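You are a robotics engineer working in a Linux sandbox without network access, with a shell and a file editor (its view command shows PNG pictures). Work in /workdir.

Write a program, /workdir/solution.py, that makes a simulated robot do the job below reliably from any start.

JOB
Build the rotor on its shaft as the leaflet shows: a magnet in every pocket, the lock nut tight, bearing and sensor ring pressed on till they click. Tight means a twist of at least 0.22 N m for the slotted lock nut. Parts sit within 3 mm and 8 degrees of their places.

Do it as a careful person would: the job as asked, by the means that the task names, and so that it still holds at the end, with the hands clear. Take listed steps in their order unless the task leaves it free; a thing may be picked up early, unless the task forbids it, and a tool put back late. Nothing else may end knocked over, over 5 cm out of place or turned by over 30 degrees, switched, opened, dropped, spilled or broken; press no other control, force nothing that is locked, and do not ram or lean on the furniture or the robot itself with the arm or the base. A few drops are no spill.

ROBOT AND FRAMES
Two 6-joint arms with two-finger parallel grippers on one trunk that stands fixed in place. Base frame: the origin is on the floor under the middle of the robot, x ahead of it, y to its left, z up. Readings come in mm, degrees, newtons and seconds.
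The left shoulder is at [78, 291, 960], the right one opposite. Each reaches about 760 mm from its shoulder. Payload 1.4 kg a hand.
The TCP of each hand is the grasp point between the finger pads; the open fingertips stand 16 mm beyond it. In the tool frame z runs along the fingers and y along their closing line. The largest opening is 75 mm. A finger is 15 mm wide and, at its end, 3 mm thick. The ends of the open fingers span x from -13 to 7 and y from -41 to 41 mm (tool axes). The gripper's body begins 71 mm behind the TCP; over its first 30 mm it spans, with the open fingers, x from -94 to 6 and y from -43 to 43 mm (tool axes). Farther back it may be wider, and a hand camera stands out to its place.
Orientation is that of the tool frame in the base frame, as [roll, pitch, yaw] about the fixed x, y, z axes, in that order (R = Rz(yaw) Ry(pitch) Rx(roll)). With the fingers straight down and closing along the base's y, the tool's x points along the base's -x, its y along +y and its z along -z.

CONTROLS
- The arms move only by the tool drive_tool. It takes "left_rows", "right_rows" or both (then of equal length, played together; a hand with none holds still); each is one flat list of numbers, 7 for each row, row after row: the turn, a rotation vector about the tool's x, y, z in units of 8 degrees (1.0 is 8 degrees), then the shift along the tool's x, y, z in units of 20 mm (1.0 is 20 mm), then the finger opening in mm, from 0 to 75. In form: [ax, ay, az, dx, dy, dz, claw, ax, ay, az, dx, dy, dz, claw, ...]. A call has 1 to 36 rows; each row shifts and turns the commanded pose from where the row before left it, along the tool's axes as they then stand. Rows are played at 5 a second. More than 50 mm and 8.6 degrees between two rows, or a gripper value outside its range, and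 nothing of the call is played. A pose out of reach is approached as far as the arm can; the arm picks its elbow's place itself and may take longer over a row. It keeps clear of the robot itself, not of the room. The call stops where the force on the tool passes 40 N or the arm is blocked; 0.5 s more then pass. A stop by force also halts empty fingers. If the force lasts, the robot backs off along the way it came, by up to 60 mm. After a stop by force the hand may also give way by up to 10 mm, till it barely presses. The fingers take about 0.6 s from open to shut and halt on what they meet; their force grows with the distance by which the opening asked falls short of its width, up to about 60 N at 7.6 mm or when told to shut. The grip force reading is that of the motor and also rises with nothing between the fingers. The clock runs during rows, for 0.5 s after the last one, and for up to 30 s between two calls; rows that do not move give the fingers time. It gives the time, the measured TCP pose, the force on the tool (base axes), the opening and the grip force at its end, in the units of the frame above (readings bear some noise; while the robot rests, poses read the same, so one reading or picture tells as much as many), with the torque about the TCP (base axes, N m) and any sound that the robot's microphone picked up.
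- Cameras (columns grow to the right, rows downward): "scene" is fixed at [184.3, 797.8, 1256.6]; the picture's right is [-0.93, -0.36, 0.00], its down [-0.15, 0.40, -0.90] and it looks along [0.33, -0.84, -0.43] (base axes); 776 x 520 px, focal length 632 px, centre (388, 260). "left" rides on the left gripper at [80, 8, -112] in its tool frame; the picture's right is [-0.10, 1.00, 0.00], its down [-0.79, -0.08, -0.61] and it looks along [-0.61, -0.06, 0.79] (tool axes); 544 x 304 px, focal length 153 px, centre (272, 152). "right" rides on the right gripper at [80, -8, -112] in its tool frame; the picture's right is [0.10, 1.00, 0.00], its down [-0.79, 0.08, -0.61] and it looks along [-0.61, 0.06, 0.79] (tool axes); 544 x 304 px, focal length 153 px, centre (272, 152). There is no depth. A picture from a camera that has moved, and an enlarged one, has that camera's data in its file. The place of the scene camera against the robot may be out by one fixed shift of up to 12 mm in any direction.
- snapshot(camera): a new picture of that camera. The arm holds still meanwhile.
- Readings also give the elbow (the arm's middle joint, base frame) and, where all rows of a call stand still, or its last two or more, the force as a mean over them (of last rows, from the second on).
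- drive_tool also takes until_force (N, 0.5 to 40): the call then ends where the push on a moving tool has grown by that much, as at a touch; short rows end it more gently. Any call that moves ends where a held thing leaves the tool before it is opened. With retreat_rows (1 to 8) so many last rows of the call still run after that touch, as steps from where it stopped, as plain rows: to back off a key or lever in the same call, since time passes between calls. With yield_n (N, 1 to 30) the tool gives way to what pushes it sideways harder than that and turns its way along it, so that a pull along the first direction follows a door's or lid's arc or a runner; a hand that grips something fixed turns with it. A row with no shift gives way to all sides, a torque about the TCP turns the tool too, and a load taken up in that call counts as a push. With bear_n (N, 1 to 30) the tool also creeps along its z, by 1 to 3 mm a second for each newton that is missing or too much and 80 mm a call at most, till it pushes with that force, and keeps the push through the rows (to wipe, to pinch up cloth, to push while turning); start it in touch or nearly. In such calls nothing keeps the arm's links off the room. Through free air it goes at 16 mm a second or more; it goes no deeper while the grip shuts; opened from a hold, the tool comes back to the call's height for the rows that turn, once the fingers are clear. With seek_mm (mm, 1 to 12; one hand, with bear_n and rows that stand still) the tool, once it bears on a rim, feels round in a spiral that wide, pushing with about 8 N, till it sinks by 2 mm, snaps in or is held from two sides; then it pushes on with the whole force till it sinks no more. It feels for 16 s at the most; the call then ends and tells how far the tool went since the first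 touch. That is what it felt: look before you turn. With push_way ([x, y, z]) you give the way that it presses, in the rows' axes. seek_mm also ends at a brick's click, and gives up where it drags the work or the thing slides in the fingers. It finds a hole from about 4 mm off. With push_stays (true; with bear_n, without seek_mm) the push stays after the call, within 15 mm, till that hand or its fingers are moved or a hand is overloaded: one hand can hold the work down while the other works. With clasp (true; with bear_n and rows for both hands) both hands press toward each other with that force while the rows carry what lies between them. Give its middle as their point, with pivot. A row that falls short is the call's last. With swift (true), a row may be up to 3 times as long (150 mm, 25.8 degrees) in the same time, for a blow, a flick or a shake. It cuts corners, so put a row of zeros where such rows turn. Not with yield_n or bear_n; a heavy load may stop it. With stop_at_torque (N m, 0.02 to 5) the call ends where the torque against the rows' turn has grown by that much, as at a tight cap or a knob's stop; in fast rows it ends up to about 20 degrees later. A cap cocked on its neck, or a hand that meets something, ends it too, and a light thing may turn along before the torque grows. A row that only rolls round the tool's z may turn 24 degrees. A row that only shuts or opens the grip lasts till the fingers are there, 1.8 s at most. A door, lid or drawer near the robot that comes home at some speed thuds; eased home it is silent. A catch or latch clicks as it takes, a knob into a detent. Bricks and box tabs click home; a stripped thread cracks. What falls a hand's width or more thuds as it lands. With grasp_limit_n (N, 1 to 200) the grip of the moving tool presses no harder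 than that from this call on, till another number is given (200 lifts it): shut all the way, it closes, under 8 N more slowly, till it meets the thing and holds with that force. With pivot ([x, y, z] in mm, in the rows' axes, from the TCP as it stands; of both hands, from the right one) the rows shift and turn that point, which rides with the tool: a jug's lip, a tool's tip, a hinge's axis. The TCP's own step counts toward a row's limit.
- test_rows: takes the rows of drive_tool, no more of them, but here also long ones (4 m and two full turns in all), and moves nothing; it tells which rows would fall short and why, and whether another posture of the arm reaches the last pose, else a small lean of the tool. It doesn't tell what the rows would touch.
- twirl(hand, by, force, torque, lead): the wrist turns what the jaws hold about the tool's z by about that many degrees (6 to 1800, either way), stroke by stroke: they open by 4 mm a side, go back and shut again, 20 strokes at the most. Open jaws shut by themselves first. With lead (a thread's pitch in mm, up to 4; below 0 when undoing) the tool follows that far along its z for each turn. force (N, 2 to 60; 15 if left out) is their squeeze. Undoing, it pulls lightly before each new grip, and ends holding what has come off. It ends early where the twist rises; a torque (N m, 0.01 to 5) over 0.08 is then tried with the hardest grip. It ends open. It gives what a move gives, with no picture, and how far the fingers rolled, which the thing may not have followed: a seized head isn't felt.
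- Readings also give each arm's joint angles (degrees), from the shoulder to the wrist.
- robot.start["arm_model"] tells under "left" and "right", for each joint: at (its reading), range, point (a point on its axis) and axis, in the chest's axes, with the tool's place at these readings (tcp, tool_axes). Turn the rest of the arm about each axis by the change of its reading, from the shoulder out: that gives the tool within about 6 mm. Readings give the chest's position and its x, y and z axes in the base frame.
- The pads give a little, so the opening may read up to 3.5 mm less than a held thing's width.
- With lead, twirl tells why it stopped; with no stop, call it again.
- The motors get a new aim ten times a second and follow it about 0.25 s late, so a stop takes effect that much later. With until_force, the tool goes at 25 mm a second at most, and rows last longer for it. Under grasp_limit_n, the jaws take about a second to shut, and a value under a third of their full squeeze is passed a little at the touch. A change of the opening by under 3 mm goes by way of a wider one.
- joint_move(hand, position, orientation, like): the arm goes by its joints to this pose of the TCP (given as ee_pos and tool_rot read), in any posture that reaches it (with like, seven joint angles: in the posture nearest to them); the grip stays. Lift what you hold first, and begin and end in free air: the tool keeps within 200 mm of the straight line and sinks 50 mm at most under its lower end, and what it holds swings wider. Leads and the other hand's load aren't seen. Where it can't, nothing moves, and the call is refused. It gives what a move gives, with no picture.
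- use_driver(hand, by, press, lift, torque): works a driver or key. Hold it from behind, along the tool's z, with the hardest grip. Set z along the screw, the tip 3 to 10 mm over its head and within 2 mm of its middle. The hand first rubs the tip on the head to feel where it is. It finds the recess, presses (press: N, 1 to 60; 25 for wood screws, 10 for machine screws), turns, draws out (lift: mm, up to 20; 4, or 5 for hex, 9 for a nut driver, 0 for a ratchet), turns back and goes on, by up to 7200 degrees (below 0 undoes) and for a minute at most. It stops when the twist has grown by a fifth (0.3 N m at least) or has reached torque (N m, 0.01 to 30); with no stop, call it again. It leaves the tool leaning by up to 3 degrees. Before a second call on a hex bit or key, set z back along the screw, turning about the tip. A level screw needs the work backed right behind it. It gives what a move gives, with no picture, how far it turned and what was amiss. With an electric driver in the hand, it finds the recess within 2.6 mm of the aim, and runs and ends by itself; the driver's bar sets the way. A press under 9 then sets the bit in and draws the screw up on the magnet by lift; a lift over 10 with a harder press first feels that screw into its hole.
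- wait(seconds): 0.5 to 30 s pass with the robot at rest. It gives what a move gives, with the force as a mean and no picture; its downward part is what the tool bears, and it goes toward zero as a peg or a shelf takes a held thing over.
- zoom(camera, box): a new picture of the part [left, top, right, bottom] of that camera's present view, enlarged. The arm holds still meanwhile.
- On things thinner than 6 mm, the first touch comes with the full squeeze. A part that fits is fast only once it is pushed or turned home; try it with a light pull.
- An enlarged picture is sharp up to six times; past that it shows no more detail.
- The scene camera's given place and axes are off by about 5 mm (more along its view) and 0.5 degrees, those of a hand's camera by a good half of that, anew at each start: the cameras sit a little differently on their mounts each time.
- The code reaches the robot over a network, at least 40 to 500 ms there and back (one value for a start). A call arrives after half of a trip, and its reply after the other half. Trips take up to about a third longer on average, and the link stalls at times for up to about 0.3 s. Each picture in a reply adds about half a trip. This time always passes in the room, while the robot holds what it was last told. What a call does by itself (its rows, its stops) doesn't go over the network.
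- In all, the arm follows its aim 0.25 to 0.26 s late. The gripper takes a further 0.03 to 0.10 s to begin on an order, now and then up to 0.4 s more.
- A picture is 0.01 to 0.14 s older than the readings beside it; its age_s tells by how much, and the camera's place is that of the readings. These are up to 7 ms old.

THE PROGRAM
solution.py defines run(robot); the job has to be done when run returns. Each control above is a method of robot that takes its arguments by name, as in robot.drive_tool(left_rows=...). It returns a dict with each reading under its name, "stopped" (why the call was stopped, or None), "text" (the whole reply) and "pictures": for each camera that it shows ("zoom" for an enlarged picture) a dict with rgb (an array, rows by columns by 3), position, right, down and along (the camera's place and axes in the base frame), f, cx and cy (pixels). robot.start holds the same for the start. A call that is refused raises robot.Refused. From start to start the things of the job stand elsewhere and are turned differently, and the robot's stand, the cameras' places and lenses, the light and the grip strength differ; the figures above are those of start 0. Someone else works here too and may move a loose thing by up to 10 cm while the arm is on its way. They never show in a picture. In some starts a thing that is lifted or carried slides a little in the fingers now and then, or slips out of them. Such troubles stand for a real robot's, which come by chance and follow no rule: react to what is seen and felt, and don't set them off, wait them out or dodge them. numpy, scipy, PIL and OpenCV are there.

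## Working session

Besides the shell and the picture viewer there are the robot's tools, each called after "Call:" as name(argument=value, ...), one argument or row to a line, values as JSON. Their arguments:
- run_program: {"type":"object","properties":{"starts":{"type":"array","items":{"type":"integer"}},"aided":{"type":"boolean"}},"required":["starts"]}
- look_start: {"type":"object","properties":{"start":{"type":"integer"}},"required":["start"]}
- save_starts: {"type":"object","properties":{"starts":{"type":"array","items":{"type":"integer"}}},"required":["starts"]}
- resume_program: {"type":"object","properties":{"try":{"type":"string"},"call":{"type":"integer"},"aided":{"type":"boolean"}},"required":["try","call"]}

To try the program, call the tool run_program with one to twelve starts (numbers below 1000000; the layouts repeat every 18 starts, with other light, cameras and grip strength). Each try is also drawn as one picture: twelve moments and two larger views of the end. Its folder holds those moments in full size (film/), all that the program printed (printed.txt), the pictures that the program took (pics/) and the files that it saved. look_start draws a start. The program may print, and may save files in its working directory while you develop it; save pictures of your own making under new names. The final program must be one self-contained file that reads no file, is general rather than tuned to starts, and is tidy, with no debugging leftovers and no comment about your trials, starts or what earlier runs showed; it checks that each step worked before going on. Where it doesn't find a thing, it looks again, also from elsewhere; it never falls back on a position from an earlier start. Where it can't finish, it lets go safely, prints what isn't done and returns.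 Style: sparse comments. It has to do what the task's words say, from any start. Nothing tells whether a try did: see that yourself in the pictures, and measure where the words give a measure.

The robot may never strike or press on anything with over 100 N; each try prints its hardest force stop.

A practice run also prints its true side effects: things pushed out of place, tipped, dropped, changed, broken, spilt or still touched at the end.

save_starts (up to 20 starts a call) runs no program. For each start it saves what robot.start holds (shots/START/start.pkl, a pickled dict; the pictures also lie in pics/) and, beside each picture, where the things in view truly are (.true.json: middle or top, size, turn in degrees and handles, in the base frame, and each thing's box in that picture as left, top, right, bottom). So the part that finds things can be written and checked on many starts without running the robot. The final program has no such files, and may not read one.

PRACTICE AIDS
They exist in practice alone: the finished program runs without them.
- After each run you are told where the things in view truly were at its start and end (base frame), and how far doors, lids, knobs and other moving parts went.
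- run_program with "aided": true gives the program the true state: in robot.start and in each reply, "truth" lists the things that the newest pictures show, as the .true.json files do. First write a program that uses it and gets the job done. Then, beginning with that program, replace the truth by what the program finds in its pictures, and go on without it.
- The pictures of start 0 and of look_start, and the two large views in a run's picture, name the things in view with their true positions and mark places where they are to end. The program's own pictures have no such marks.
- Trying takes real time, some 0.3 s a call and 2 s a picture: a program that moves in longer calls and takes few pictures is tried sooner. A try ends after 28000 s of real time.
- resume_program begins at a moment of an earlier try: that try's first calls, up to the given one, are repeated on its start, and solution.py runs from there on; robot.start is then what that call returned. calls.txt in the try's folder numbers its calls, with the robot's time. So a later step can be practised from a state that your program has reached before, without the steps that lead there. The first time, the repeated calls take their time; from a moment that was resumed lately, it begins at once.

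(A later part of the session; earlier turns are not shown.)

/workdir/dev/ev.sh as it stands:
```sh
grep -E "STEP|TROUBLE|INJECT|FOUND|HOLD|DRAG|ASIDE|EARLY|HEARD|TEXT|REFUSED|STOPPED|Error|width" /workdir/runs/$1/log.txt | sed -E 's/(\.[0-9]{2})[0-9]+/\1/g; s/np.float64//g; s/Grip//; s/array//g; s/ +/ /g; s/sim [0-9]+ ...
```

```bash
cd /workdir; ls; wc -l src/*.py
```

```text
__pycache__
dev
pics
rotor.py
runs
shots
solution.py
src
start0
v
   172 src/a_geom.py
   252 src/b_shapes.py
   163 src/c_vision.py
   106 src/d_survey.py
   248 src/e_arm.py
   362 src/f_job.py
   373 src/g_pick.py
   112 src/h_build.py
   143 src/i_magnets.py
   131 src/j_nut.py
   317 src/k_fallen.py
    58 src/l_run.py
  2437 total
```

```bash
cd /workdir; sh dev/ev.sh 047_start92 | head -60; ls runs | tail -20; cat dev/final.py; cat dev/full.py
```

```text
[80] STEP lower disc | real 112 
[88] width 56.8
[106] STEP lower stack | real 153 
[116] width 57.2
[136] STEP 6 lower magnets | real 199 
[143] width 15.9
[162] STEP 5 lower magnets | real 236 
[169] width 15.7
[195] STEP 4 lower magnets | real 284 
[202] width 15.6
[217] STEP 3 lower magnets | real 312 
[224] width 15.9
[239] STEP 2 lower magnets | real 347 
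[246] width 3.6
[261] STEP 1 lower magnets | real 380 
[269] width 3.8
[284] STEP upper stack | real 415 
[292] width 57.2
[295] TEXT drive_tool stopped in row 12 (left hand): the held thing left the tool; the commanded pose is now the measured one | le
[295] TROUBLE a stack slipped out of the left hand | real 432 
[305] FOUND stack 0.30 [492.55 100.04 750.32] 29.10
[331] FOUND stack 0.30 [533.28 97.3 762.87] 5.11
[340] FOUND stack 0.22 [532.77 102.41 736.92] 2.92
[349] FOUND stack 0.21 [533.86 100.95 759.19] 1.95
[358] FOUND stack 0.16 [560.03 111.05 755.52] 42.95
[367] FOUND stack 0.13 [419.38 249.56 728.5 ] 0.59
[378] FOUND stack 0.10 [432.13 -66.82 747.67] 1.07
[389] FOUND stack 0.09 [424.66 353.06 743.66] 1.32
[400] FOUND stack 0.11 [ 443.71 -158.16 745.17] 1.66
[473] FOUND stack 0.19 [474.15 108.21 760.15] 48.83
[498] FOUND stack 0.29 [529.35 100.41 765.6 ] 2.93
[507] FOUND stack 0.26 [544.22 108.47 737.15] 20.73
[516] FOUND stack 0.25 [533.97 102.21 759.41] 0.57
[525] FOUND stack 0.08 [575.34 118.44 759.24] 0.21
[534] FOUND stack 0.14 [419.88 249.68 728.43] 0.58
[545] FOUND stack 0.25 [459.71 -69.21 722.13] 28.13
[556] FOUND stack 0.09 [424.71 353.36 743.55] 1.51
[567] FOUND stack 0.10 [ 445.06 -157.55 743.89] 2.70
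[629] STOPPED a stack was not found again
045_start55
045_start58
045_start59
045_start60
045_start61
045_start63
045_start64
045_start66
046_start0
046_start65
046_start67
046_start68
046_start69
046_start70
046_start71
046_start72
047_start85
047_start88
047_start90
047_start92
"""rotor.py without the note() hook -> solution.py"""
import ast,re
src=open('/workdir/rotor.py').read();lines=src.split('\n');kill=set()
for n in ast.walk(ast.parse(src)):
    if isinstance(n,ast.Expr) and isinstance(n.value,ast.Call) and getattr(n.value.func,'id','')=='note': kill|=set(range(n.lineno,n.end_lineno+1))
    if isinstance(n,ast.FunctionDef) and n.name=='note': kill|=set(range(n.lineno,n.end_lineno+3))
out='\n'.join(l for i,l in enumerate(lines,1) if i not in kill).rstrip()+'\n'
ast.parse(out);assert not re.search(r'\bnote\(',out)
open('/workdir/solution.py','w').write(out);print(len(out.split('\n')),'lines')
import sys;sys.path.insert(0,'/workdir/dev')
from wrap import *
from rotor import *
import rotor as R,random
LIMIT=3600;P_LIFT=0.0;P_CARRY=0.0;KINDS=None
class Enough(Exception): pass
def inject():
    rnd=random.Random(int(abs(S.robot.start['left_ee_pos'][1])*10))
    def drop(arm):
        log('INJECT',arm.held.kind,(arm.pose@arm.grip)[:3,3])
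        arm.robot.drive_tool(**{arm.side+'_rows':[0,0,0,0,0,0,min(75,arm.width+5)]*2})
        arm.send([arm.aim]*5)
    rise=Arm.rise;route=Bench.follow_route
    def on(arm): return arm.held and (KINDS is None or arm.held.kind in KINDS) and not getattr(S,'tidying',0)
    def r2(arm,by):
        rise(arm,by)
        if on(arm) and rnd.random()<P_LIFT: drop(arm)
    def f2(b,arm,goal,opening=None):
        if on(arm) and rnd.random()<P_CARRY:
            t=rnd.uniform(.2,1);q=arm.joints*(1-t)+goal*t
            while arm.pose_at(q)[2,3]<915 and t<.99 and norm(arm.pose_at(q)[:2,3]-b.fixture.spot)<150: q[1]-=1
            route(b,arm,q);drop(arm)
        route(b,arm,goal,opening)
    tidy=Tidier.tidy
    def t2(b):
        S.tidying=1
        try: tidy(b)
        finally: S.tidying=0
    if not hasattr(Arm,'injected'): Arm.rise=r2;Bench.follow_route=f2;Tidier.tidy=t2;Arm.injected=1
def body(robot):
    job=Job(robot);S.bench=job
    if P_LIFT+P_CARRY: inject()
    def nt(*a):
        if a[0] in('STEP','TROUBLE'):
            log(*a,'| real %.0f sim %.0f'%(time.time()-S.t0,max([c[3].get('time_s',-1) for c in S.calls[-9:]])))
            checkpoint(job)
            if a[0]=='TROUBLE': S.troubles.append(f'{S.n}:{a[1]}')
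            if time.time()-S.t0>LIMIT: raise Enough()
        else: log(*a)
    R.note=nt;S.troubles=[]
    try:
        job.survey();job.build()
    except (Trouble,Hopeless,robot.Refused) as t: print('Stopped:',t);log('STOPPED',t)
    except Enough: print('time');R.note=log
    job.withdraw()
    print([n for n,_ in job.steps_left()][:2],len(S.troubles),'troubles')
def run(robot): main(robot,body)
```

```bash
cd /workdir; grep -n "^\[2[89][0-9]\]\|^\[30[0-9]\]" runs/047_start92/log.txt | cut -c1-330 | head -60; ls runs/047_start92 | head -20
```

```text
95:[280]  drag [-2.41 -0.04 -7.13]
96:[281]  seen [-2.93 -0.04 -5.64 -0.35  8.4  -0.5 ]
97:[284] filled 1.418298 0.8650829826678333
98:[284] STEP upper stack | real 415 sim 468
99:[284] CHECKPOINT  real 415
100:[284] PLAN stack 9.370827496759732 left 35 58.0 71.25940634448145 -90.10026514585995 False
101:[292] width 57.2
102:[295] TEXT drive_tool stopped in row 12 (left hand): the held thing left the tool; the commanded pose is now the measured one | left joints allow a turn about the tool's z of: [230.0, -10.0] / stopped in row 12 (left hand): the held thing left the tool; the commanded pose is now the measured one
103:[295] TROUBLE a stack slipped out of the left hand | real 432 sim 491
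104:[295] CHECKPOINT  real 432
105:[305] FOUND stack 0.3028223588570291 [492.55 100.04 750.32] 29.10771911329535
calls.pkl
calls.txt
ck
film
film.png
log.txt
pics
printed.txt
solution.py
trail.pkl
```

```bash
cd /workdir; cat src/k_fallen.py src/l_run.py
```

```text
# ---------------------------------------------------------------- things that have fallen or been moved

ATTITUDES = [rot_z(yaw) @ rot_y(pitch) @ rot_x(roll)
             for pitch, step in ((0, 15), (15, 15), (30, 15), (45, 15), (60, 30), (75, 45), (90, 180))
             for roll in range(0, 180, step) for yaw in range(0, 360 if pitch % 90 else 180, 15)]
TIPS = [twist([0, 0, 0, *rot_z(a)[:2, 0] * tilt, 0]) for tilt in (8, 16, 25, 35) for a in range(0, 360, 30)]
FLIPPED = frame(2 * MAGNET_MIDDLE, rot_x(180))
STANCES = (-41, 56)


def strangeness(view, parts):
    """For each pixel, how unlike the table, a tray or the fixture's base it is."""
    logs = np.log(cv2.GaussianBlur(view.rgb, (0, 0), 1.0) + 8)
    colour = np.dstack([logs.mean(2), logs[..., 0] - logs[..., 1], logs[..., 2] - logs[..., 1]])

    def covered(M, points, grow=0):
        P, mask = apply(M, points), np.zeros(colour.shape[:2], np.uint8)
        if (apply(inv(view.camera), P)[:, 2] > 10).all():
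            cv2.fillConvexPoly(mask, cv2.convexHull(view.project(P).clip(-9999, 9999).astype(np.int32)), 1)
        return cv2.dilate(mask, np.ones((2 * grow + 1,) * 2, np.uint8)) > 0

    tops = {"tray": lattice((-40, 40), (-68, 68), [TRAY_HEIGHT]), "fixture": circle(54, 14)[:, :3],
            "stack": circle(28, 26)[:, :3]}
    known, bare, grounds = np.zeros(colour.shape[:2], bool), colour[..., 1] < -0.1, []
    for part in parts:
        whole = np.any([covered(part.pose, solid.points(), 3) for solid in part.shape.solids], 0)
        if part.kind in tops:
            grounds.append((covered(part.pose, tops[part.kind]), 0.2))
            whole &= ~grounds[-1][0]
        known, bare = known | whole, bare & ~whole
    strange = np.ones(colour.shape[:2], np.float32)
    for mask, leeway in grounds + [(bare, 0.5)]:
        if mask.sum() > 500:
            unlike = norm((colour - np.median(colour[mask], 0)) / [leeway, 0.09, 0.09], axis=2)
            strange = np.where(mask | (leeway > 0.2), np.minimum(strange, (unlike - 0.5) * 1.5), strange)
    return np.where(known, strange.clip(0, 0.3), strange.clip(0, 1)).astype(np.float32)


def strange_places(views, maps, P, blockers):
    """Those of the points round which all the views show something strange."""
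    total, count = np.zeros(len(P)), np.zeros(len(P))
    for view, strange in zip(views, maps):
        uv, blur = view.project(P), 4 * view.f / norm(P.mean(0) - view.camera[:3, 3])
        seen = view.inside(uv) & ~view.blocked(P, view.blockers + blockers, 0)
        total += seen * np.log(np.concatenate([view.sample(cv2.GaussianBlur(strange, (0, 0), blur), part)
                                               for part in np.array_split(uv, len(uv) // 30000 + 1)]) + 0.05)
        count += seen
    score = np.exp(total / np.maximum(count, 1)) * (count >= 2) * (0.7 + 0.1 * count)
    for _ in range(4):
        best = P[score.argmax()]
        if score.max() > 0.45:
            yield P[(norm(P - best, axis=1) < 12) & (score > 0.85 * score.max())].mean(0)
        score[norm(P[:, :2] - best[:2], axis=1) < 16] = 0


def magnet_guesses(views, maps, centre):
    """The poses near this centre whose edges suit all the views best."""
    offsets, tables = lattice(range(-7, 8), range(-7, 8), range(-9, 10)), []
    for view, strange in zip(views, maps):
        uv, k = view.project(centre[None])[0], 1.6 * norm(centre - view.camera[:3, 3]) / view.f
        if view.inside(uv):
            warp = np.c_[k * np.eye(2), 63.5 - k * (uv - 0.5)]
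            rgb = cv2.warpAffine(cv2.GaussianBlur(view.rgb, (0, 0), 0.35 / k), warp, (128, 128), borderMode=cv2.BORDER_REPLICATE)
            cx, cy = 64 + k * (view.centre - uv)
            small = View({"rgb": rgb, "f": view.f * k, "cx": cx, "cy": cy}, view.camera)
            edges = np.array(small.responses()) * (0.3 + 0.7 * cv2.dilate(cv2.warpAffine(strange, warp, (128, 128)), None))
            windows = np.lib.stride_tricks.sliding_window_view(np.pad(edges, ((0, 0), (24, 24), (24, 24))), (49, 49), (1, 2))
            tables.append((small, windows, (small.project(centre + offsets) - 40).round().astype(int).clip(0, 48)))
    guesses = []
    for R in ATTITUDES:
        M, total = frame(centre, R) @ frame(-MAGNET_MIDDLE), np.zeros(len(offsets))
        for small, windows, shifts in tables:
            uv, n, _, _ = small.trace(SHAPES["magnet"], M)
            bins = np.round(np.arctan2(n[::2, 1], n[::2, 0]) * 8 / math.pi).astype(int) % 8
            total += windows[bins, uv[::2, 1].astype(int), uv[::2, 0].astype(int)].mean(0)[shifts[:, 1], shifts[:, 0]]
        guesses.append((total.max(), frame(offsets[total.argmax()]) @ M))
    return [M for _, M in sorted(guesses, key=lambda g: -g[0])[:25]]


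def agreement(views, shape, M, sigma, blockers, least=0):
    """Fits a pose to all the views; gives how well each of them, taken alone, bears it out, and the pose."""
    M = refine(views, shape, M, M, sigma, blockers, (7, 5, 3, 3)).pose
    fits = [refine([view], shape, M, M, [0.7, 0.7, 0.7, 1, 1, 1], blockers, (3, 2, 2)) for view in views]
    return sum(f.score * f.count for f in fits) / max(least, 1, sum(f.count for f in fits)), M


def stance_of(grip):
    """The lean at which the hand would hold the part upright."""
    return math.degrees(math.atan2(-grip[0, 2], -grip[2, 2]))


class Tidier(Finisher):

    def views_of(self, arm, spot, radius):
        """Pictures of a spot from up to three sides, made to agree about a tray that lies there."""
        cloud, views, out = self.obstacles(), [], bearing_from(arm.side, spot)
        floor = min(self.floor(spot), TABLE + self.top())
        trays = [t for t in self.all("tray") if not t.lost and norm(t.spot - spot) < 110]
        stations = sorted(itertools.product(range(30, 220, 15), (5, 20, 35), (95, 140, 185)), key=lambda s: s[0] + 3 * s[1] + s[2])
        for turn in (-50, 0, 50):
            for back, lean, height in stations:
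                M = frame([*spot, floor + height] - rot_z(out + turn)[:, 0] * back, leaning(out + turn, lean))
                if margin(arm.solve(M)) > 3 and self.clearance(M, 75, cloud) > 14:
                    self.travel(arm, arm.solve(M), 75)
                    views.append(self.look(arm.side, padded(np.array([[*spot, TABLE + 10], [*spot, floor + 15]]), radius)))
                    break
        for view, tray in itertools.product(views, trays[:1]):
            seen = self.sight_tray(view, tray, 12)
            if seen is not None and view is views[0]:
                self.move_tray(tray, seen)
            elif seen is not None:
                view.camera = tray.pose @ inv(seen) @ view.camera
        return views

    def find_magnet(self, magnet, views, spot):
        near = [p for p in self.standing() if norm(p.spot - spot) < 190]
        blockers, maps = [(p.shape, p.pose) for p in near], [strangeness(view, near) for view in views]
        body = (magnet.shape.cloud() - MAGNET_MIDDLE) * [0.6, 0.85, 0.85] + MAGNET_MIDDLE

        def rated(M, sigma, bonus=0.0):
            score, M = agreement(views, magnet.shape, M, sigma, blockers, 200)
            P, strange = apply(M, body), [0.0]
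            for view, image in zip(views, maps):
                uv = view.project(P)
                strange += list(view.sample(image, uv)[view.inside(uv) & ~view.blocked(P, view.blockers + blockers, 0)])
            return score * np.mean(strange) + bonus, M

        def rested(M):
            k = np.argmax(abs(M[2, :3]))
            middle, R = apply(M, MAGNET_MIDDLE), rot(np.degrees(np.cross(M[:3, k], UP * np.sign(M[2, k])))) @ M[:3, :3]
            return frame([*middle[:2], self.floor(middle[:2]) + MAGNET_SIZE[k] / 2], R) @ frame(-MAGNET_MIDDLE)

        slots = [tray.pose @ slot for tray in near if tray.kind == "tray" for slot in TRAY_SLOTS]
        slots = [M for M in slots if all(norm(p.spot - M[:2, 3]) > 5 for p in near if p.kind == "magnet")]
        options = [(rated(M, [0.6, 0.6, 0.5, 3, 4, 2], 0.1)[0], M) for M in slots]
        top = int(self.top()) if norm(spot - self.fixture.spot) < 80 else 12
        grid = lattice(range(-60, 61, 3), range(-60, 61, 3), [*range(2, 33, 3), *range(top - 1, top + 16, 3)]) + [*spot, TABLE]
        for centre in strange_places(views, maps, grid, blockers):
            if any(score > 0.65 for score, _ in options):
                break
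            loose = [rated(M, [3, 3, 3, 10, 10, 10]) for M in magnet_guesses(views, maps, centre)]
            lying = [rested(M) for _, M in sorted(loose, key=lambda o: -o[0])[:8]]
            options += [o for o in loose if apply(o[1], body)[:, 2].min() > TABLE - 2.5]
            options += [rated(M, spread(M, 3, 0.7, 0.3, 10), 0.08) for M in lying]
        score, M = max(options, key=lambda o: o[0], default=(0, None))
        note("FOUND", score, None if M is None else (apply(M, MAGNET_MIDDLE), M[2, :3]))
        if score < 0.53:
            return False
        magnet.pose = M if M[2, 2] >= 0 else M @ FLIPPED
        for tray in self.all("tray"):
            if (abs(apply(inv(tray.pose), magnet.middle)[:2]) < [52, 80]).all():
                magnet.tray, magnet.slot = tray, inv(tray.pose) @ magnet.pose
        return True

    def find_round(self, part, views, spot):
        shape, blockers = part.shape, self.blockers()
        starts = [(upright(*spot, z), 45) for z in {TABLE, min(self.floor(spot), TABLE + 26)}]
        if norm(spot - self.fixture.spot) < 45:
            heights = np.arange(self.top(), SHAFT_TOP + 2, 5)
            starts += [(self.fixture.pose @ frame(UP * z), 4) for z in heights]
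        fits = [locate(view, shape, M, [span, span, 3, 1, 1, 8], span, turns(shape.symmetry, 8), blockers, 5)
                for view in views[::2] for M, span in starts]
        whole = 0.5 * len(shape.fixed)
        options = [agreement(views, shape, f.pose, [5, 5, 4, 1, 1, 4], blockers, whole) for f in fits]
        score, M = max(options, key=lambda o: o[0])
        for view in views:
            tipped = locate(view, shape, M, [6, 6, 6, 6, 6, 8], 12, TIPS, blockers, 6)
            options.append(agreement(views, shape, tipped.pose, [5, 5, 5, 5, 5, 5], blockers, whole))
        if max(s for s, _ in options) > score + 0.08:
            score, M = max(options, key=lambda o: o[0])
        note("FOUND", part.kind, score, M[:3, 3], tilt_of(M))
        if score < LEAST_SCORE.get(part.kind, 0.62) - 0.07:
            return False
        part.pose = M if tilt_of(M) > 5 else levelled(M, M[2, 3])
        at = inv(self.fixture.pose) @ M
        if part.kind in GRIP_ANGLES and norm(at[:2, 3]) < 5 and at[2, 3] < self.top() + 1.5 and abs(yaw_of(at)) < 8:
            part.pose, part.built = self.fixture.pose @ frame(UP * self.top()), True
        return True

    def leads(self, part):
        """Spots at which to look for a lost part, the likeliest first."""
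        yield part.spot
        for k, camera in enumerate(self.viewpoints()):
            if k == 0:
                for arm in self.arms.values():
                    self.park(arm)
            yield from [Part(part.kind, M).spot for M in self.search(camera, part.kind, self.look(camera))]
            if k == 2:
                places = [apply(t.pose, [0, y, 0])[:2] for t in self.all("tray") for y in (-35, 35)]
                places += [self.fixture.spot + rot_z(a)[:2, 0] * 45 for a in range(0, 360, 90)]
                yield from sorted(places, key=lambda p: norm(p - part.spot))

    def find_tray(self, tray):
        magnets = [m for m in self.parts if m.tray is tray]
        self.parts = [p for p in self.parts if p not in magnets]
        try:
            pose = next((M for camera in self.viewpoints() for M in self.search(camera, "tray", self.look(camera))), None)
        finally:
            self.parts += magnets
        if pose is not None:
            turn = wrap(yaw_of(pose) - yaw_of(tray.pose), 180)
            self.move_tray(tray, upright(*pose[:2, 3], TABLE, yaw_of(tray.pose) + turn))
        return pose is not None

    def find(self, part):
        if part.kind == "tray":
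            return self.find_tray(part)
        if part.kind == "magnet" and norm(part.spot - self.fixture.spot) < 45 and self.all("stack", True):
            stack, arm = self.top_stack(), min(self.arms.values(), key=self.parked)
            for k in stack.empty:
                if self.filled(arm, stack, k):
                    self.note_filled(part, stack, k)
                    return True
        for spot in self.leads(part):
            arms = sorted(self.arms.values(), key=lambda arm: norm(spot - SHOULDER[arm.side][:2]))
            for arm in arms[:2 if norm(spot - self.fixture.spot) < 40 else 1]:
                views = self.views_of(arm, spot, 55 if part.kind == "magnet" else 45 + part.shape.radius)
                if views and (self.find_magnet if part.kind == "magnet" else self.find_round)(part, views, spot):
                    return True
        return False

    def holds(self, part, pose, cloud, standing_only=False):
        """Ways to take a part in any attitude with a level closing line, each with the part's pose foot first."""
        shape, usual = part.shape, GRIPS[part.kind]
        middle, lowest = apply(pose, UP * shape.height / 2), apply(pose, shape.cloud())[:, 2].min()
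        if part.kind == "magnet":
            axes = [(pose[:3, k], MAGNET_SIZE[k]) for k in range(3) if abs(pose[2, k]) < 0.6]
        else:
            axes = [(np.cross(UP, pose[:3, 2]), usual.width)]
        for (axis, width), sign, lean in itertools.product(axes, (1, -1), range(10, 51, 5)):
            heading = math.degrees(math.atan2(-sign * axis[0], sign * axis[1]))
            R = leaning(heading, lean)
            M = pose @ FLIPPED if part.kind == "magnet" and pose[:3, 2] @ R[:, 2] > 0 else pose
            stands = abs(M[:3, 2] @ axis) < 0.5 and STANCES[0] < stance_of(R.T @ M[:3, :3]) < STANCES[1]
            if standing_only and not stands:
                continue
            corner = apply(M, UP * (usual.height + 3)) if stands else middle
            x, y, z = (np.r_[corner[:2], max(corner[2] - 3, lowest - 0.3)] - M[:3, 3]) @ rot_z(heading)
            grip = usual._replace(width=width, opening=min(75, width + 12), height=z, setback=-x, aside=y)
            for arm in self.arms.values():
                way = Way(0, arm, lean, grip, heading)
                cost = self.strain(arm, hand_at(M, way), heading, HOVER)
                if cost < math.inf:
                    cost += self.crowding(raised(hand_at(M, way), 1.5), grip.opening, cloud, -0.5)
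                    yield way._replace(cost=cost + 20 * (not stands) + 40 * axis[2] ** 2 + repeats(way, part.tried)), M

    def put_aside(self, arm):
        """Stands the held part on a clear spot; a magnet that is held badly for that is laid where it can be taken better."""
        part, cloud, base = arm.held, self.obstacles(), None
        if part.kind == "magnet" and (abs(arm.grip[1, 2]) > 0.5 or not STANCES[0] - 4 < stance_of(arm.grip) < STANCES[1] + 4):
            bases = [inv(frame(UP * height / 2) @ turn @ lying @ frame(-MAGNET_MIDDLE))
                     for lying, height in zip(LYING, MAGNET_SIZE) for turn in (np.eye(4), frame(R=rot_x(180)))]
            base = min(bases, key=lambda b: abs(stance_of(arm.grip @ b) - 15) + 200 * abs((arm.grip @ b)[1, 2]))
        options = []
        for spot, heading in itertools.product(self.free_spots(part), range(0, 360, 15)):
            place = upright(*spot, TABLE, heading)
            M = place @ inv(headed(arm.grip if base is None else arm.grip @ base))
            cost = self.strain(arm, M, heading, 35)
            if cost < math.inf:
                cost += self.crowding(raised(M, 3), arm.width + 14, cloud, 0)
                if base is not None:
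                    cost += min((way.cost for way, _ in self.holds(part, M @ arm.grip, cloud, True)), default=50)
            options.append((cost, place))
        cost, place = min(options, key=lambda o: o[0])
        note("ASIDE", cost, untwist(place), base is not None, stance_of(arm.grip))
        if cost == math.inf:
            raise Trouble(f"there is no room to put a {part.kind} down")
        self.set_down(arm, place, base)

    def set_right(self, part):
        way, pose = min(self.holds(part, part.pose, self.obstacles(part)), key=lambda o: o[0].cost, default=(None, None))
        if way is None or way.cost == math.inf:
            raise Trouble(f"a {part.kind} has fallen where no hand can take it")
        note("HOLD", way.cost, way.arm.side, way[2:])
        part.pose = pose
        if part.tray:
            part.slot = inv(part.tray.pose) @ pose
        if self.approach(part, way):
            self.grab(part, way)
            self.put_aside(way.arm)

    def clear_early(self):
        """Moves parts away that could hardly be taken once the rotor stands on the shaft."""
        rotor = apply(self.fixture.pose, Cylinder(29, COLLAR, THREAD_START).points())
        for part in self.parts:
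            if part.kind in GRIPS and not (part.built or part.tray) and norm(part.spot - self.fixture.spot) < 200:
                self.drag_clear(part)
                later = self.ways(part.kind, part.pose, np.vstack([self.obstacles(part), rotor]))
                now = min(self.ways_out(part).values(), key=lambda way: way.cost, default=None)
                if now and cheapest(later) > now.cost + 5:
                    note("EARLY", part.kind)
                    way = self.approach(part, now)
                    if way:
                        self.grab(part, way)
                        self.put_aside(way.arm)

    def free_hands(self):
        for arm in self.arms.values():
            if not self.parked(arm):
                if not arm.held and arm.width > 0.8:
                    arm.send([arm.rest()] * 3, [min(75.0, max(arm.width + 14, 27))] * 3)
                arm.rise(self.headroom((arm.pose @ arm.grip if arm.held else arm.pose)[:3, 3]))
            if arm.held:
                self.put_aside(arm)

    def tidy(self):
        """After a trouble: frees the hands, finds what is lost, and sets right what has fallen over."""
        self.free_hands()
        for part in list(self.parts):
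            if part.lost and not (self.find(part) or self.find(part)):
                raise Hopeless(f"a {part.kind} was not found again")
            part.lost = False
        for part in self.parts * 4:
            if part.askew and not part.built and part.kind != "tray":
                self.set_right(part)


# ---------------------------------------------------------------- the job

class Job(Tidier):

    def steps_left(self):
        """What remains to be done, in the leaflet's order, as name and action."""
        discs, stacks = len(self.all("disc", True)), self.all("stack", True)
        empty = [len(stack.empty) for stack in sorted(stacks, key=lambda p: p.pose[2, 3])] + [6, 6]
        steps = [("lower disc", discs < 1, lambda: self.add_keyed("disc")),
                 ("lower stack", len(stacks) < 1, lambda: self.add_keyed("stack")),
                 (f"{empty[0]} lower magnets", empty[0], self.add_magnet),
                 ("upper stack", len(stacks) < 2, lambda: self.add_keyed("stack")),
                 (f"{empty[1]} upper magnets", empty[1], self.add_magnet),
                 ("upper disc", discs < 2, lambda: self.add_keyed("disc")),
                 ("lock nut", not self.all("nut", True), self.start_nut),
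                 ("tightening the nut", not self.tight, self.tighten_nut),
                 ("bearing", not self.all("bearing", True), lambda: self.press_on("bearing")),
                 ("sensor ring", not self.all("ring", True), lambda: self.press_on("ring"))]
        return [(name, action) for name, left, action in steps if left]

    def build(self):
        troubles = 0
        while self.steps_left():
            try:
                if troubles:
                    self.tidy()
                if len(self.built()) == 1:
                    self.clear_early()
                for name, action in self.steps_left()[:1]:
                    note("STEP", name)
                    action()
                troubles = 0
            except (Trouble, self.robot.Refused) as trouble:
                note("TROUBLE", trouble)
                troubles += 1
                if troubles > 9:
                    raise

    def withdraw(self):
        try:
            self.free_hands()
            if self.fixture:
                arm = min(self.arms.values(), key=self.parked)
                self.travel(arm, next(self.lookouts(arm), self.park_joints(arm)))
        except (Trouble, self.robot.Refused) as trouble:
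            print("While withdrawing:", trouble)


def run(robot):
    job = Job(robot)
    try:
        job.survey()
        job.build()
    except (Trouble, Hopeless, robot.Refused) as trouble:
        print("Stopped:", trouble)
    job.withdraw()
    left = [name for name, _ in job.steps_left()]
    print("Not done: " + ", ".join(left) if left else "The rotor is built.")
```

```bash
cd /workdir; sed -n 284,300p runs/047_start92/calls.txt | cut -c1-260; ls runs/047_start92/pics | sed -n 1,400p | grep png | awk -F_ '$1>=280 && $1<=335' | tr '\n' ' '; cat dev/sh.py; cat dev/pics.py; cat dev/wrap.py
```

```text
284 467.8 s zoom
285 477.3 s drive_tool
286 478.1 s joint_move
287 478.2 s zoom
288 480.5 s drive_tool
289 480.6 s zoom
290 482.6 s drive_tool
291 484.1 s drive_tool
292 485.5 s drive_tool
293 487.5 s drive_tool
294 487.6 s zoom
295 490.8 s drive_tool
296 492.8 s drive_tool
297 499.9 s drive_tool
298 500.7 s joint_move
299 500.8 s zoom
300 504.6 s drive_tool
281_zoom.png 287_zoom.png 289_zoom.png 290_zoom.png 292_zoom.png 298_zoom.png 301_zoom.png 304_zoom.png 312_zoom.png 314_zoom.png 315_zoom.png 317_zoom.png 322_zoom.png 325_zoom.png 329_zoom.png 331_zoom.png import sys,glob,cv2,numpy as np,os
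sys.path.insert(0,'/workdir/dev')
import base,pics
# usage: sh.py run cols scale n1 n2 ...  (fit overlay if there, else raw picture; prefix r for raw)
run,cols,scale=sys.argv[1],int(sys.argv[2]),float(sys.argv[3]);ims=[]
if os.path.exists('/workdir/v/a.png'):os.remove('/workdir/v/a.png')
d=glob.glob(f'/workdir/runs/{run}*')[0]
for n in sys.argv[4:]:
    f=f'{d}/fit/{n}.jpg'
    if os.path.exists(f): im=cv2.imread(f)[...,::-1]
    else: im=pics.raw(run,int(n.lstrip("r")))
    im=cv2.resize(im,(int(1088*scale),int(1088*scale*im.shape[0]/im.shape[1])),interpolation=cv2.INTER_AREA if im.shape[1]>1088*scale else cv2.INTER_CUBIC)
    cv2.putText(im,n,(4,16),0,.55,(255,255,0),2);ims.append(im)
base.sheet(ims,cols,'a')
import glob,pickle,os,cv2,numpy as np
def rundir(run): return glob.glob(f'/workdir/runs/{run}*')[0]
def calls(run): return pickle.load(open(rundir(run)+'/calls.pkl','rb'))
def raw(run,n):
    c=[x[0] for x in calls(run) if x[1] in('zoom','snapshot')]
    fs=[f for f in sorted(glob.glob(rundir(run)+'/pics/*.png'),key=lambda f:int(os.path.basename(f).split('_')[0])) if not os.path.basename(f).startswith('000')]
    return cv2.imread(fs[len(fs)-len(c)+c.index(n)])[...,::-1]
"""dev harness: logs calls, draws fits, keeps checkpoints"""
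import sys,os,time,pickle,json,traceback,io,glob
sys.path.insert(0,'/workdir');sys.path.insert(0,'/workdir/dev')
import numpy as np,cv2
import rotor
np.set_printoptions(precision=2,suppress=True,linewidth=220)
class S: n=0;log=None;calls=[];t0=0;bench=None;robot=None;truth=None;k=0;trail=[]
def log(*a):
    print(f'[{S.n}]',*a,file=S.log,flush=True)
class Proxy:
    def __init__(s,r): s._r=r;s.start=r.start;s.Refused=r.Refused
    def __getattr__(s,name):
        if name.startswith('_'): raise AttributeError(name)
        f=getattr(s._r,name)
        def call(**k):
            t=time.time();S.n+=1
            try:r=f(**k)
            except Exception as e: log('REFUSED',name,e);raise
            e={a:b for a,b in r.items() if a!='pictures'}
            if r.get('pictures'): e['pictures']={c:{a:b for a,b in p.items() if a!='rgb'} for c,p in r['pictures'].items()}
            if r.get('truth'): S.truth=r['truth']
            S.calls.append((S.n,name,k,e,time.time()-t))
            if r.get('heard'): log('HEARD',r['heard'])
            if r.get('stopped') or 'reach' in r.get('text','') or 'ound' in r.get('text',''): log('TEXT',name,r.get('stopped'),'|',' / '.join(l for l in r['text'].split('\n') if not l.startswith(('left_','right_','chest','time_s')))[:400])
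            return r
        return call
class P(pickle.Pickler):
    def persistent_id(s,o):
        if isinstance(o,Proxy):return 'robot'
        if isinstance(o,rotor.Shape) and name_of(o)!='Shape': return name_of(o)
class U(pickle.Unpickler):
    def persistent_load(s,i): return S.robot if i=='robot' else rotor.FIXTURE if i=='fixture' else rotor.SHAPES[i] if i in rotor.SHAPES else getattr(rotor,i)
def checkpoint(b,tag=''):
    os.makedirs('ck',exist_ok=True);P(open(f'ck/{S.n}.pkl','wb')).dump(b);log('CHECKPOINT',tag,'real %.0f'%(time.time()-S.t0))
def restore(run,n):
    S.n=n;b=U(open(glob.glob(f'/workdir/runs/{run}*/ck/{n}.pkl')[0],'rb')).load()
    l,r=b.arms['left'],b.arms['right'];l.other,r.other=r,l
    for a in (l,r): a.__dict__.setdefault('clicked',False)
    for p in b.parts: p.__dict__.setdefault('lost',False);p.__dict__.setdefault('tried',[])
    b.__class__=rotor.Job
    return b
def draw(view,items,k=2):
    im=cv2.resize(np.clip(view.rgb,0,255).astype('uint8'),None,fx=k,fy=k,interpolation=cv2.INTER_CUBIC)
    for shape,M,bl,col in items:
        for a in view.trace(shape,M,bl)[0]: cv2.circle(im,(int(a[0]*k),int(a[1]*k)),1,col,-1)
    return im
def name_of(shape): return 'fixture' if shape is rotor.FIXTURE else ([k for k,v in rotor.SHAPES.items() if v is shape]+[k for k,v in vars(rotor).items() if v is shape]+[type(shape).__name__])[0]
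def hook():
    loc=rotor.locate
    def locate(view,shape,prior,sigma,span,variants=None,blockers=(),keep=3):
        f=loc(view,shape,prior,sigma,span,variants,blockers,keep)
        log('  fit',name_of(shape),'%.2f'%f.score,f.count,rotor.untwist(np.linalg.inv(prior)@f.pose))
        view.__dict__.setdefault('drawn',{})[name_of(shape),tuple((f.pose[:3,3]/15).round())]=(shape,f.pose,blockers,(255,0,0) if f.score>.5 else (255,255,0))
        os.makedirs('fit',exist_ok=True);cv2.imwrite(f'fit/{view.__dict__.setdefault("num",S.n)}.jpg',draw(view,view.drawn.values())[...,::-1],[1,85])
        S.k+=1;P(open(f'fit/{view.num}_{S.k}.pkl','wb')).dump((dict(f=view.f,cx=view.centre[0],cy=view.centre[1]),view.camera,view.blockers,shape,prior,sigma,span,variants,blockers,keep,f))
        return f
    rotor.locate=locate;rotor.note=log
    fol=rotor.Arm.follow
    def follow(s,path,*a,**k):
        q0=s.joints;r=fol(s,path,*a,**k);g=np.atleast_2d(path)[-1]
        S.trail.append((s.side,s.q.copy(),s.aim-s.q+s.sag(s.q),s.way.copy(),s.joints-q0,s.weight,k.get('learn',True)));log('  mv',s.side[0],'dq',(g-q0).round(1),'err',s.joints-g,'mm',s.pose[:3,3]-s.pose_at(g)[:3,3]);return r
    rotor.Arm.follow=follow
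def main(robot,body):
    S.log=open('log.txt','w');S.t0=time.time();S.robot=Proxy(robot);S.n=0;S.calls=[]
    if not getattr(rotor,'hooked',0): hook();rotor.hooked=1
    try: body(S.robot)
    except Exception: t=traceback.format_exc();log(t);print(t[-150:])
    pickle.dump(S.trail,open('trail.pkl','wb'));S.trail=[];pickle.dump(S.calls,open('calls.pkl','wb'));print('calls',S.n,'real %.0f'%(time.time()-S.t0),'in calls %.0f'%sum(c[4] for c in S.calls))
```

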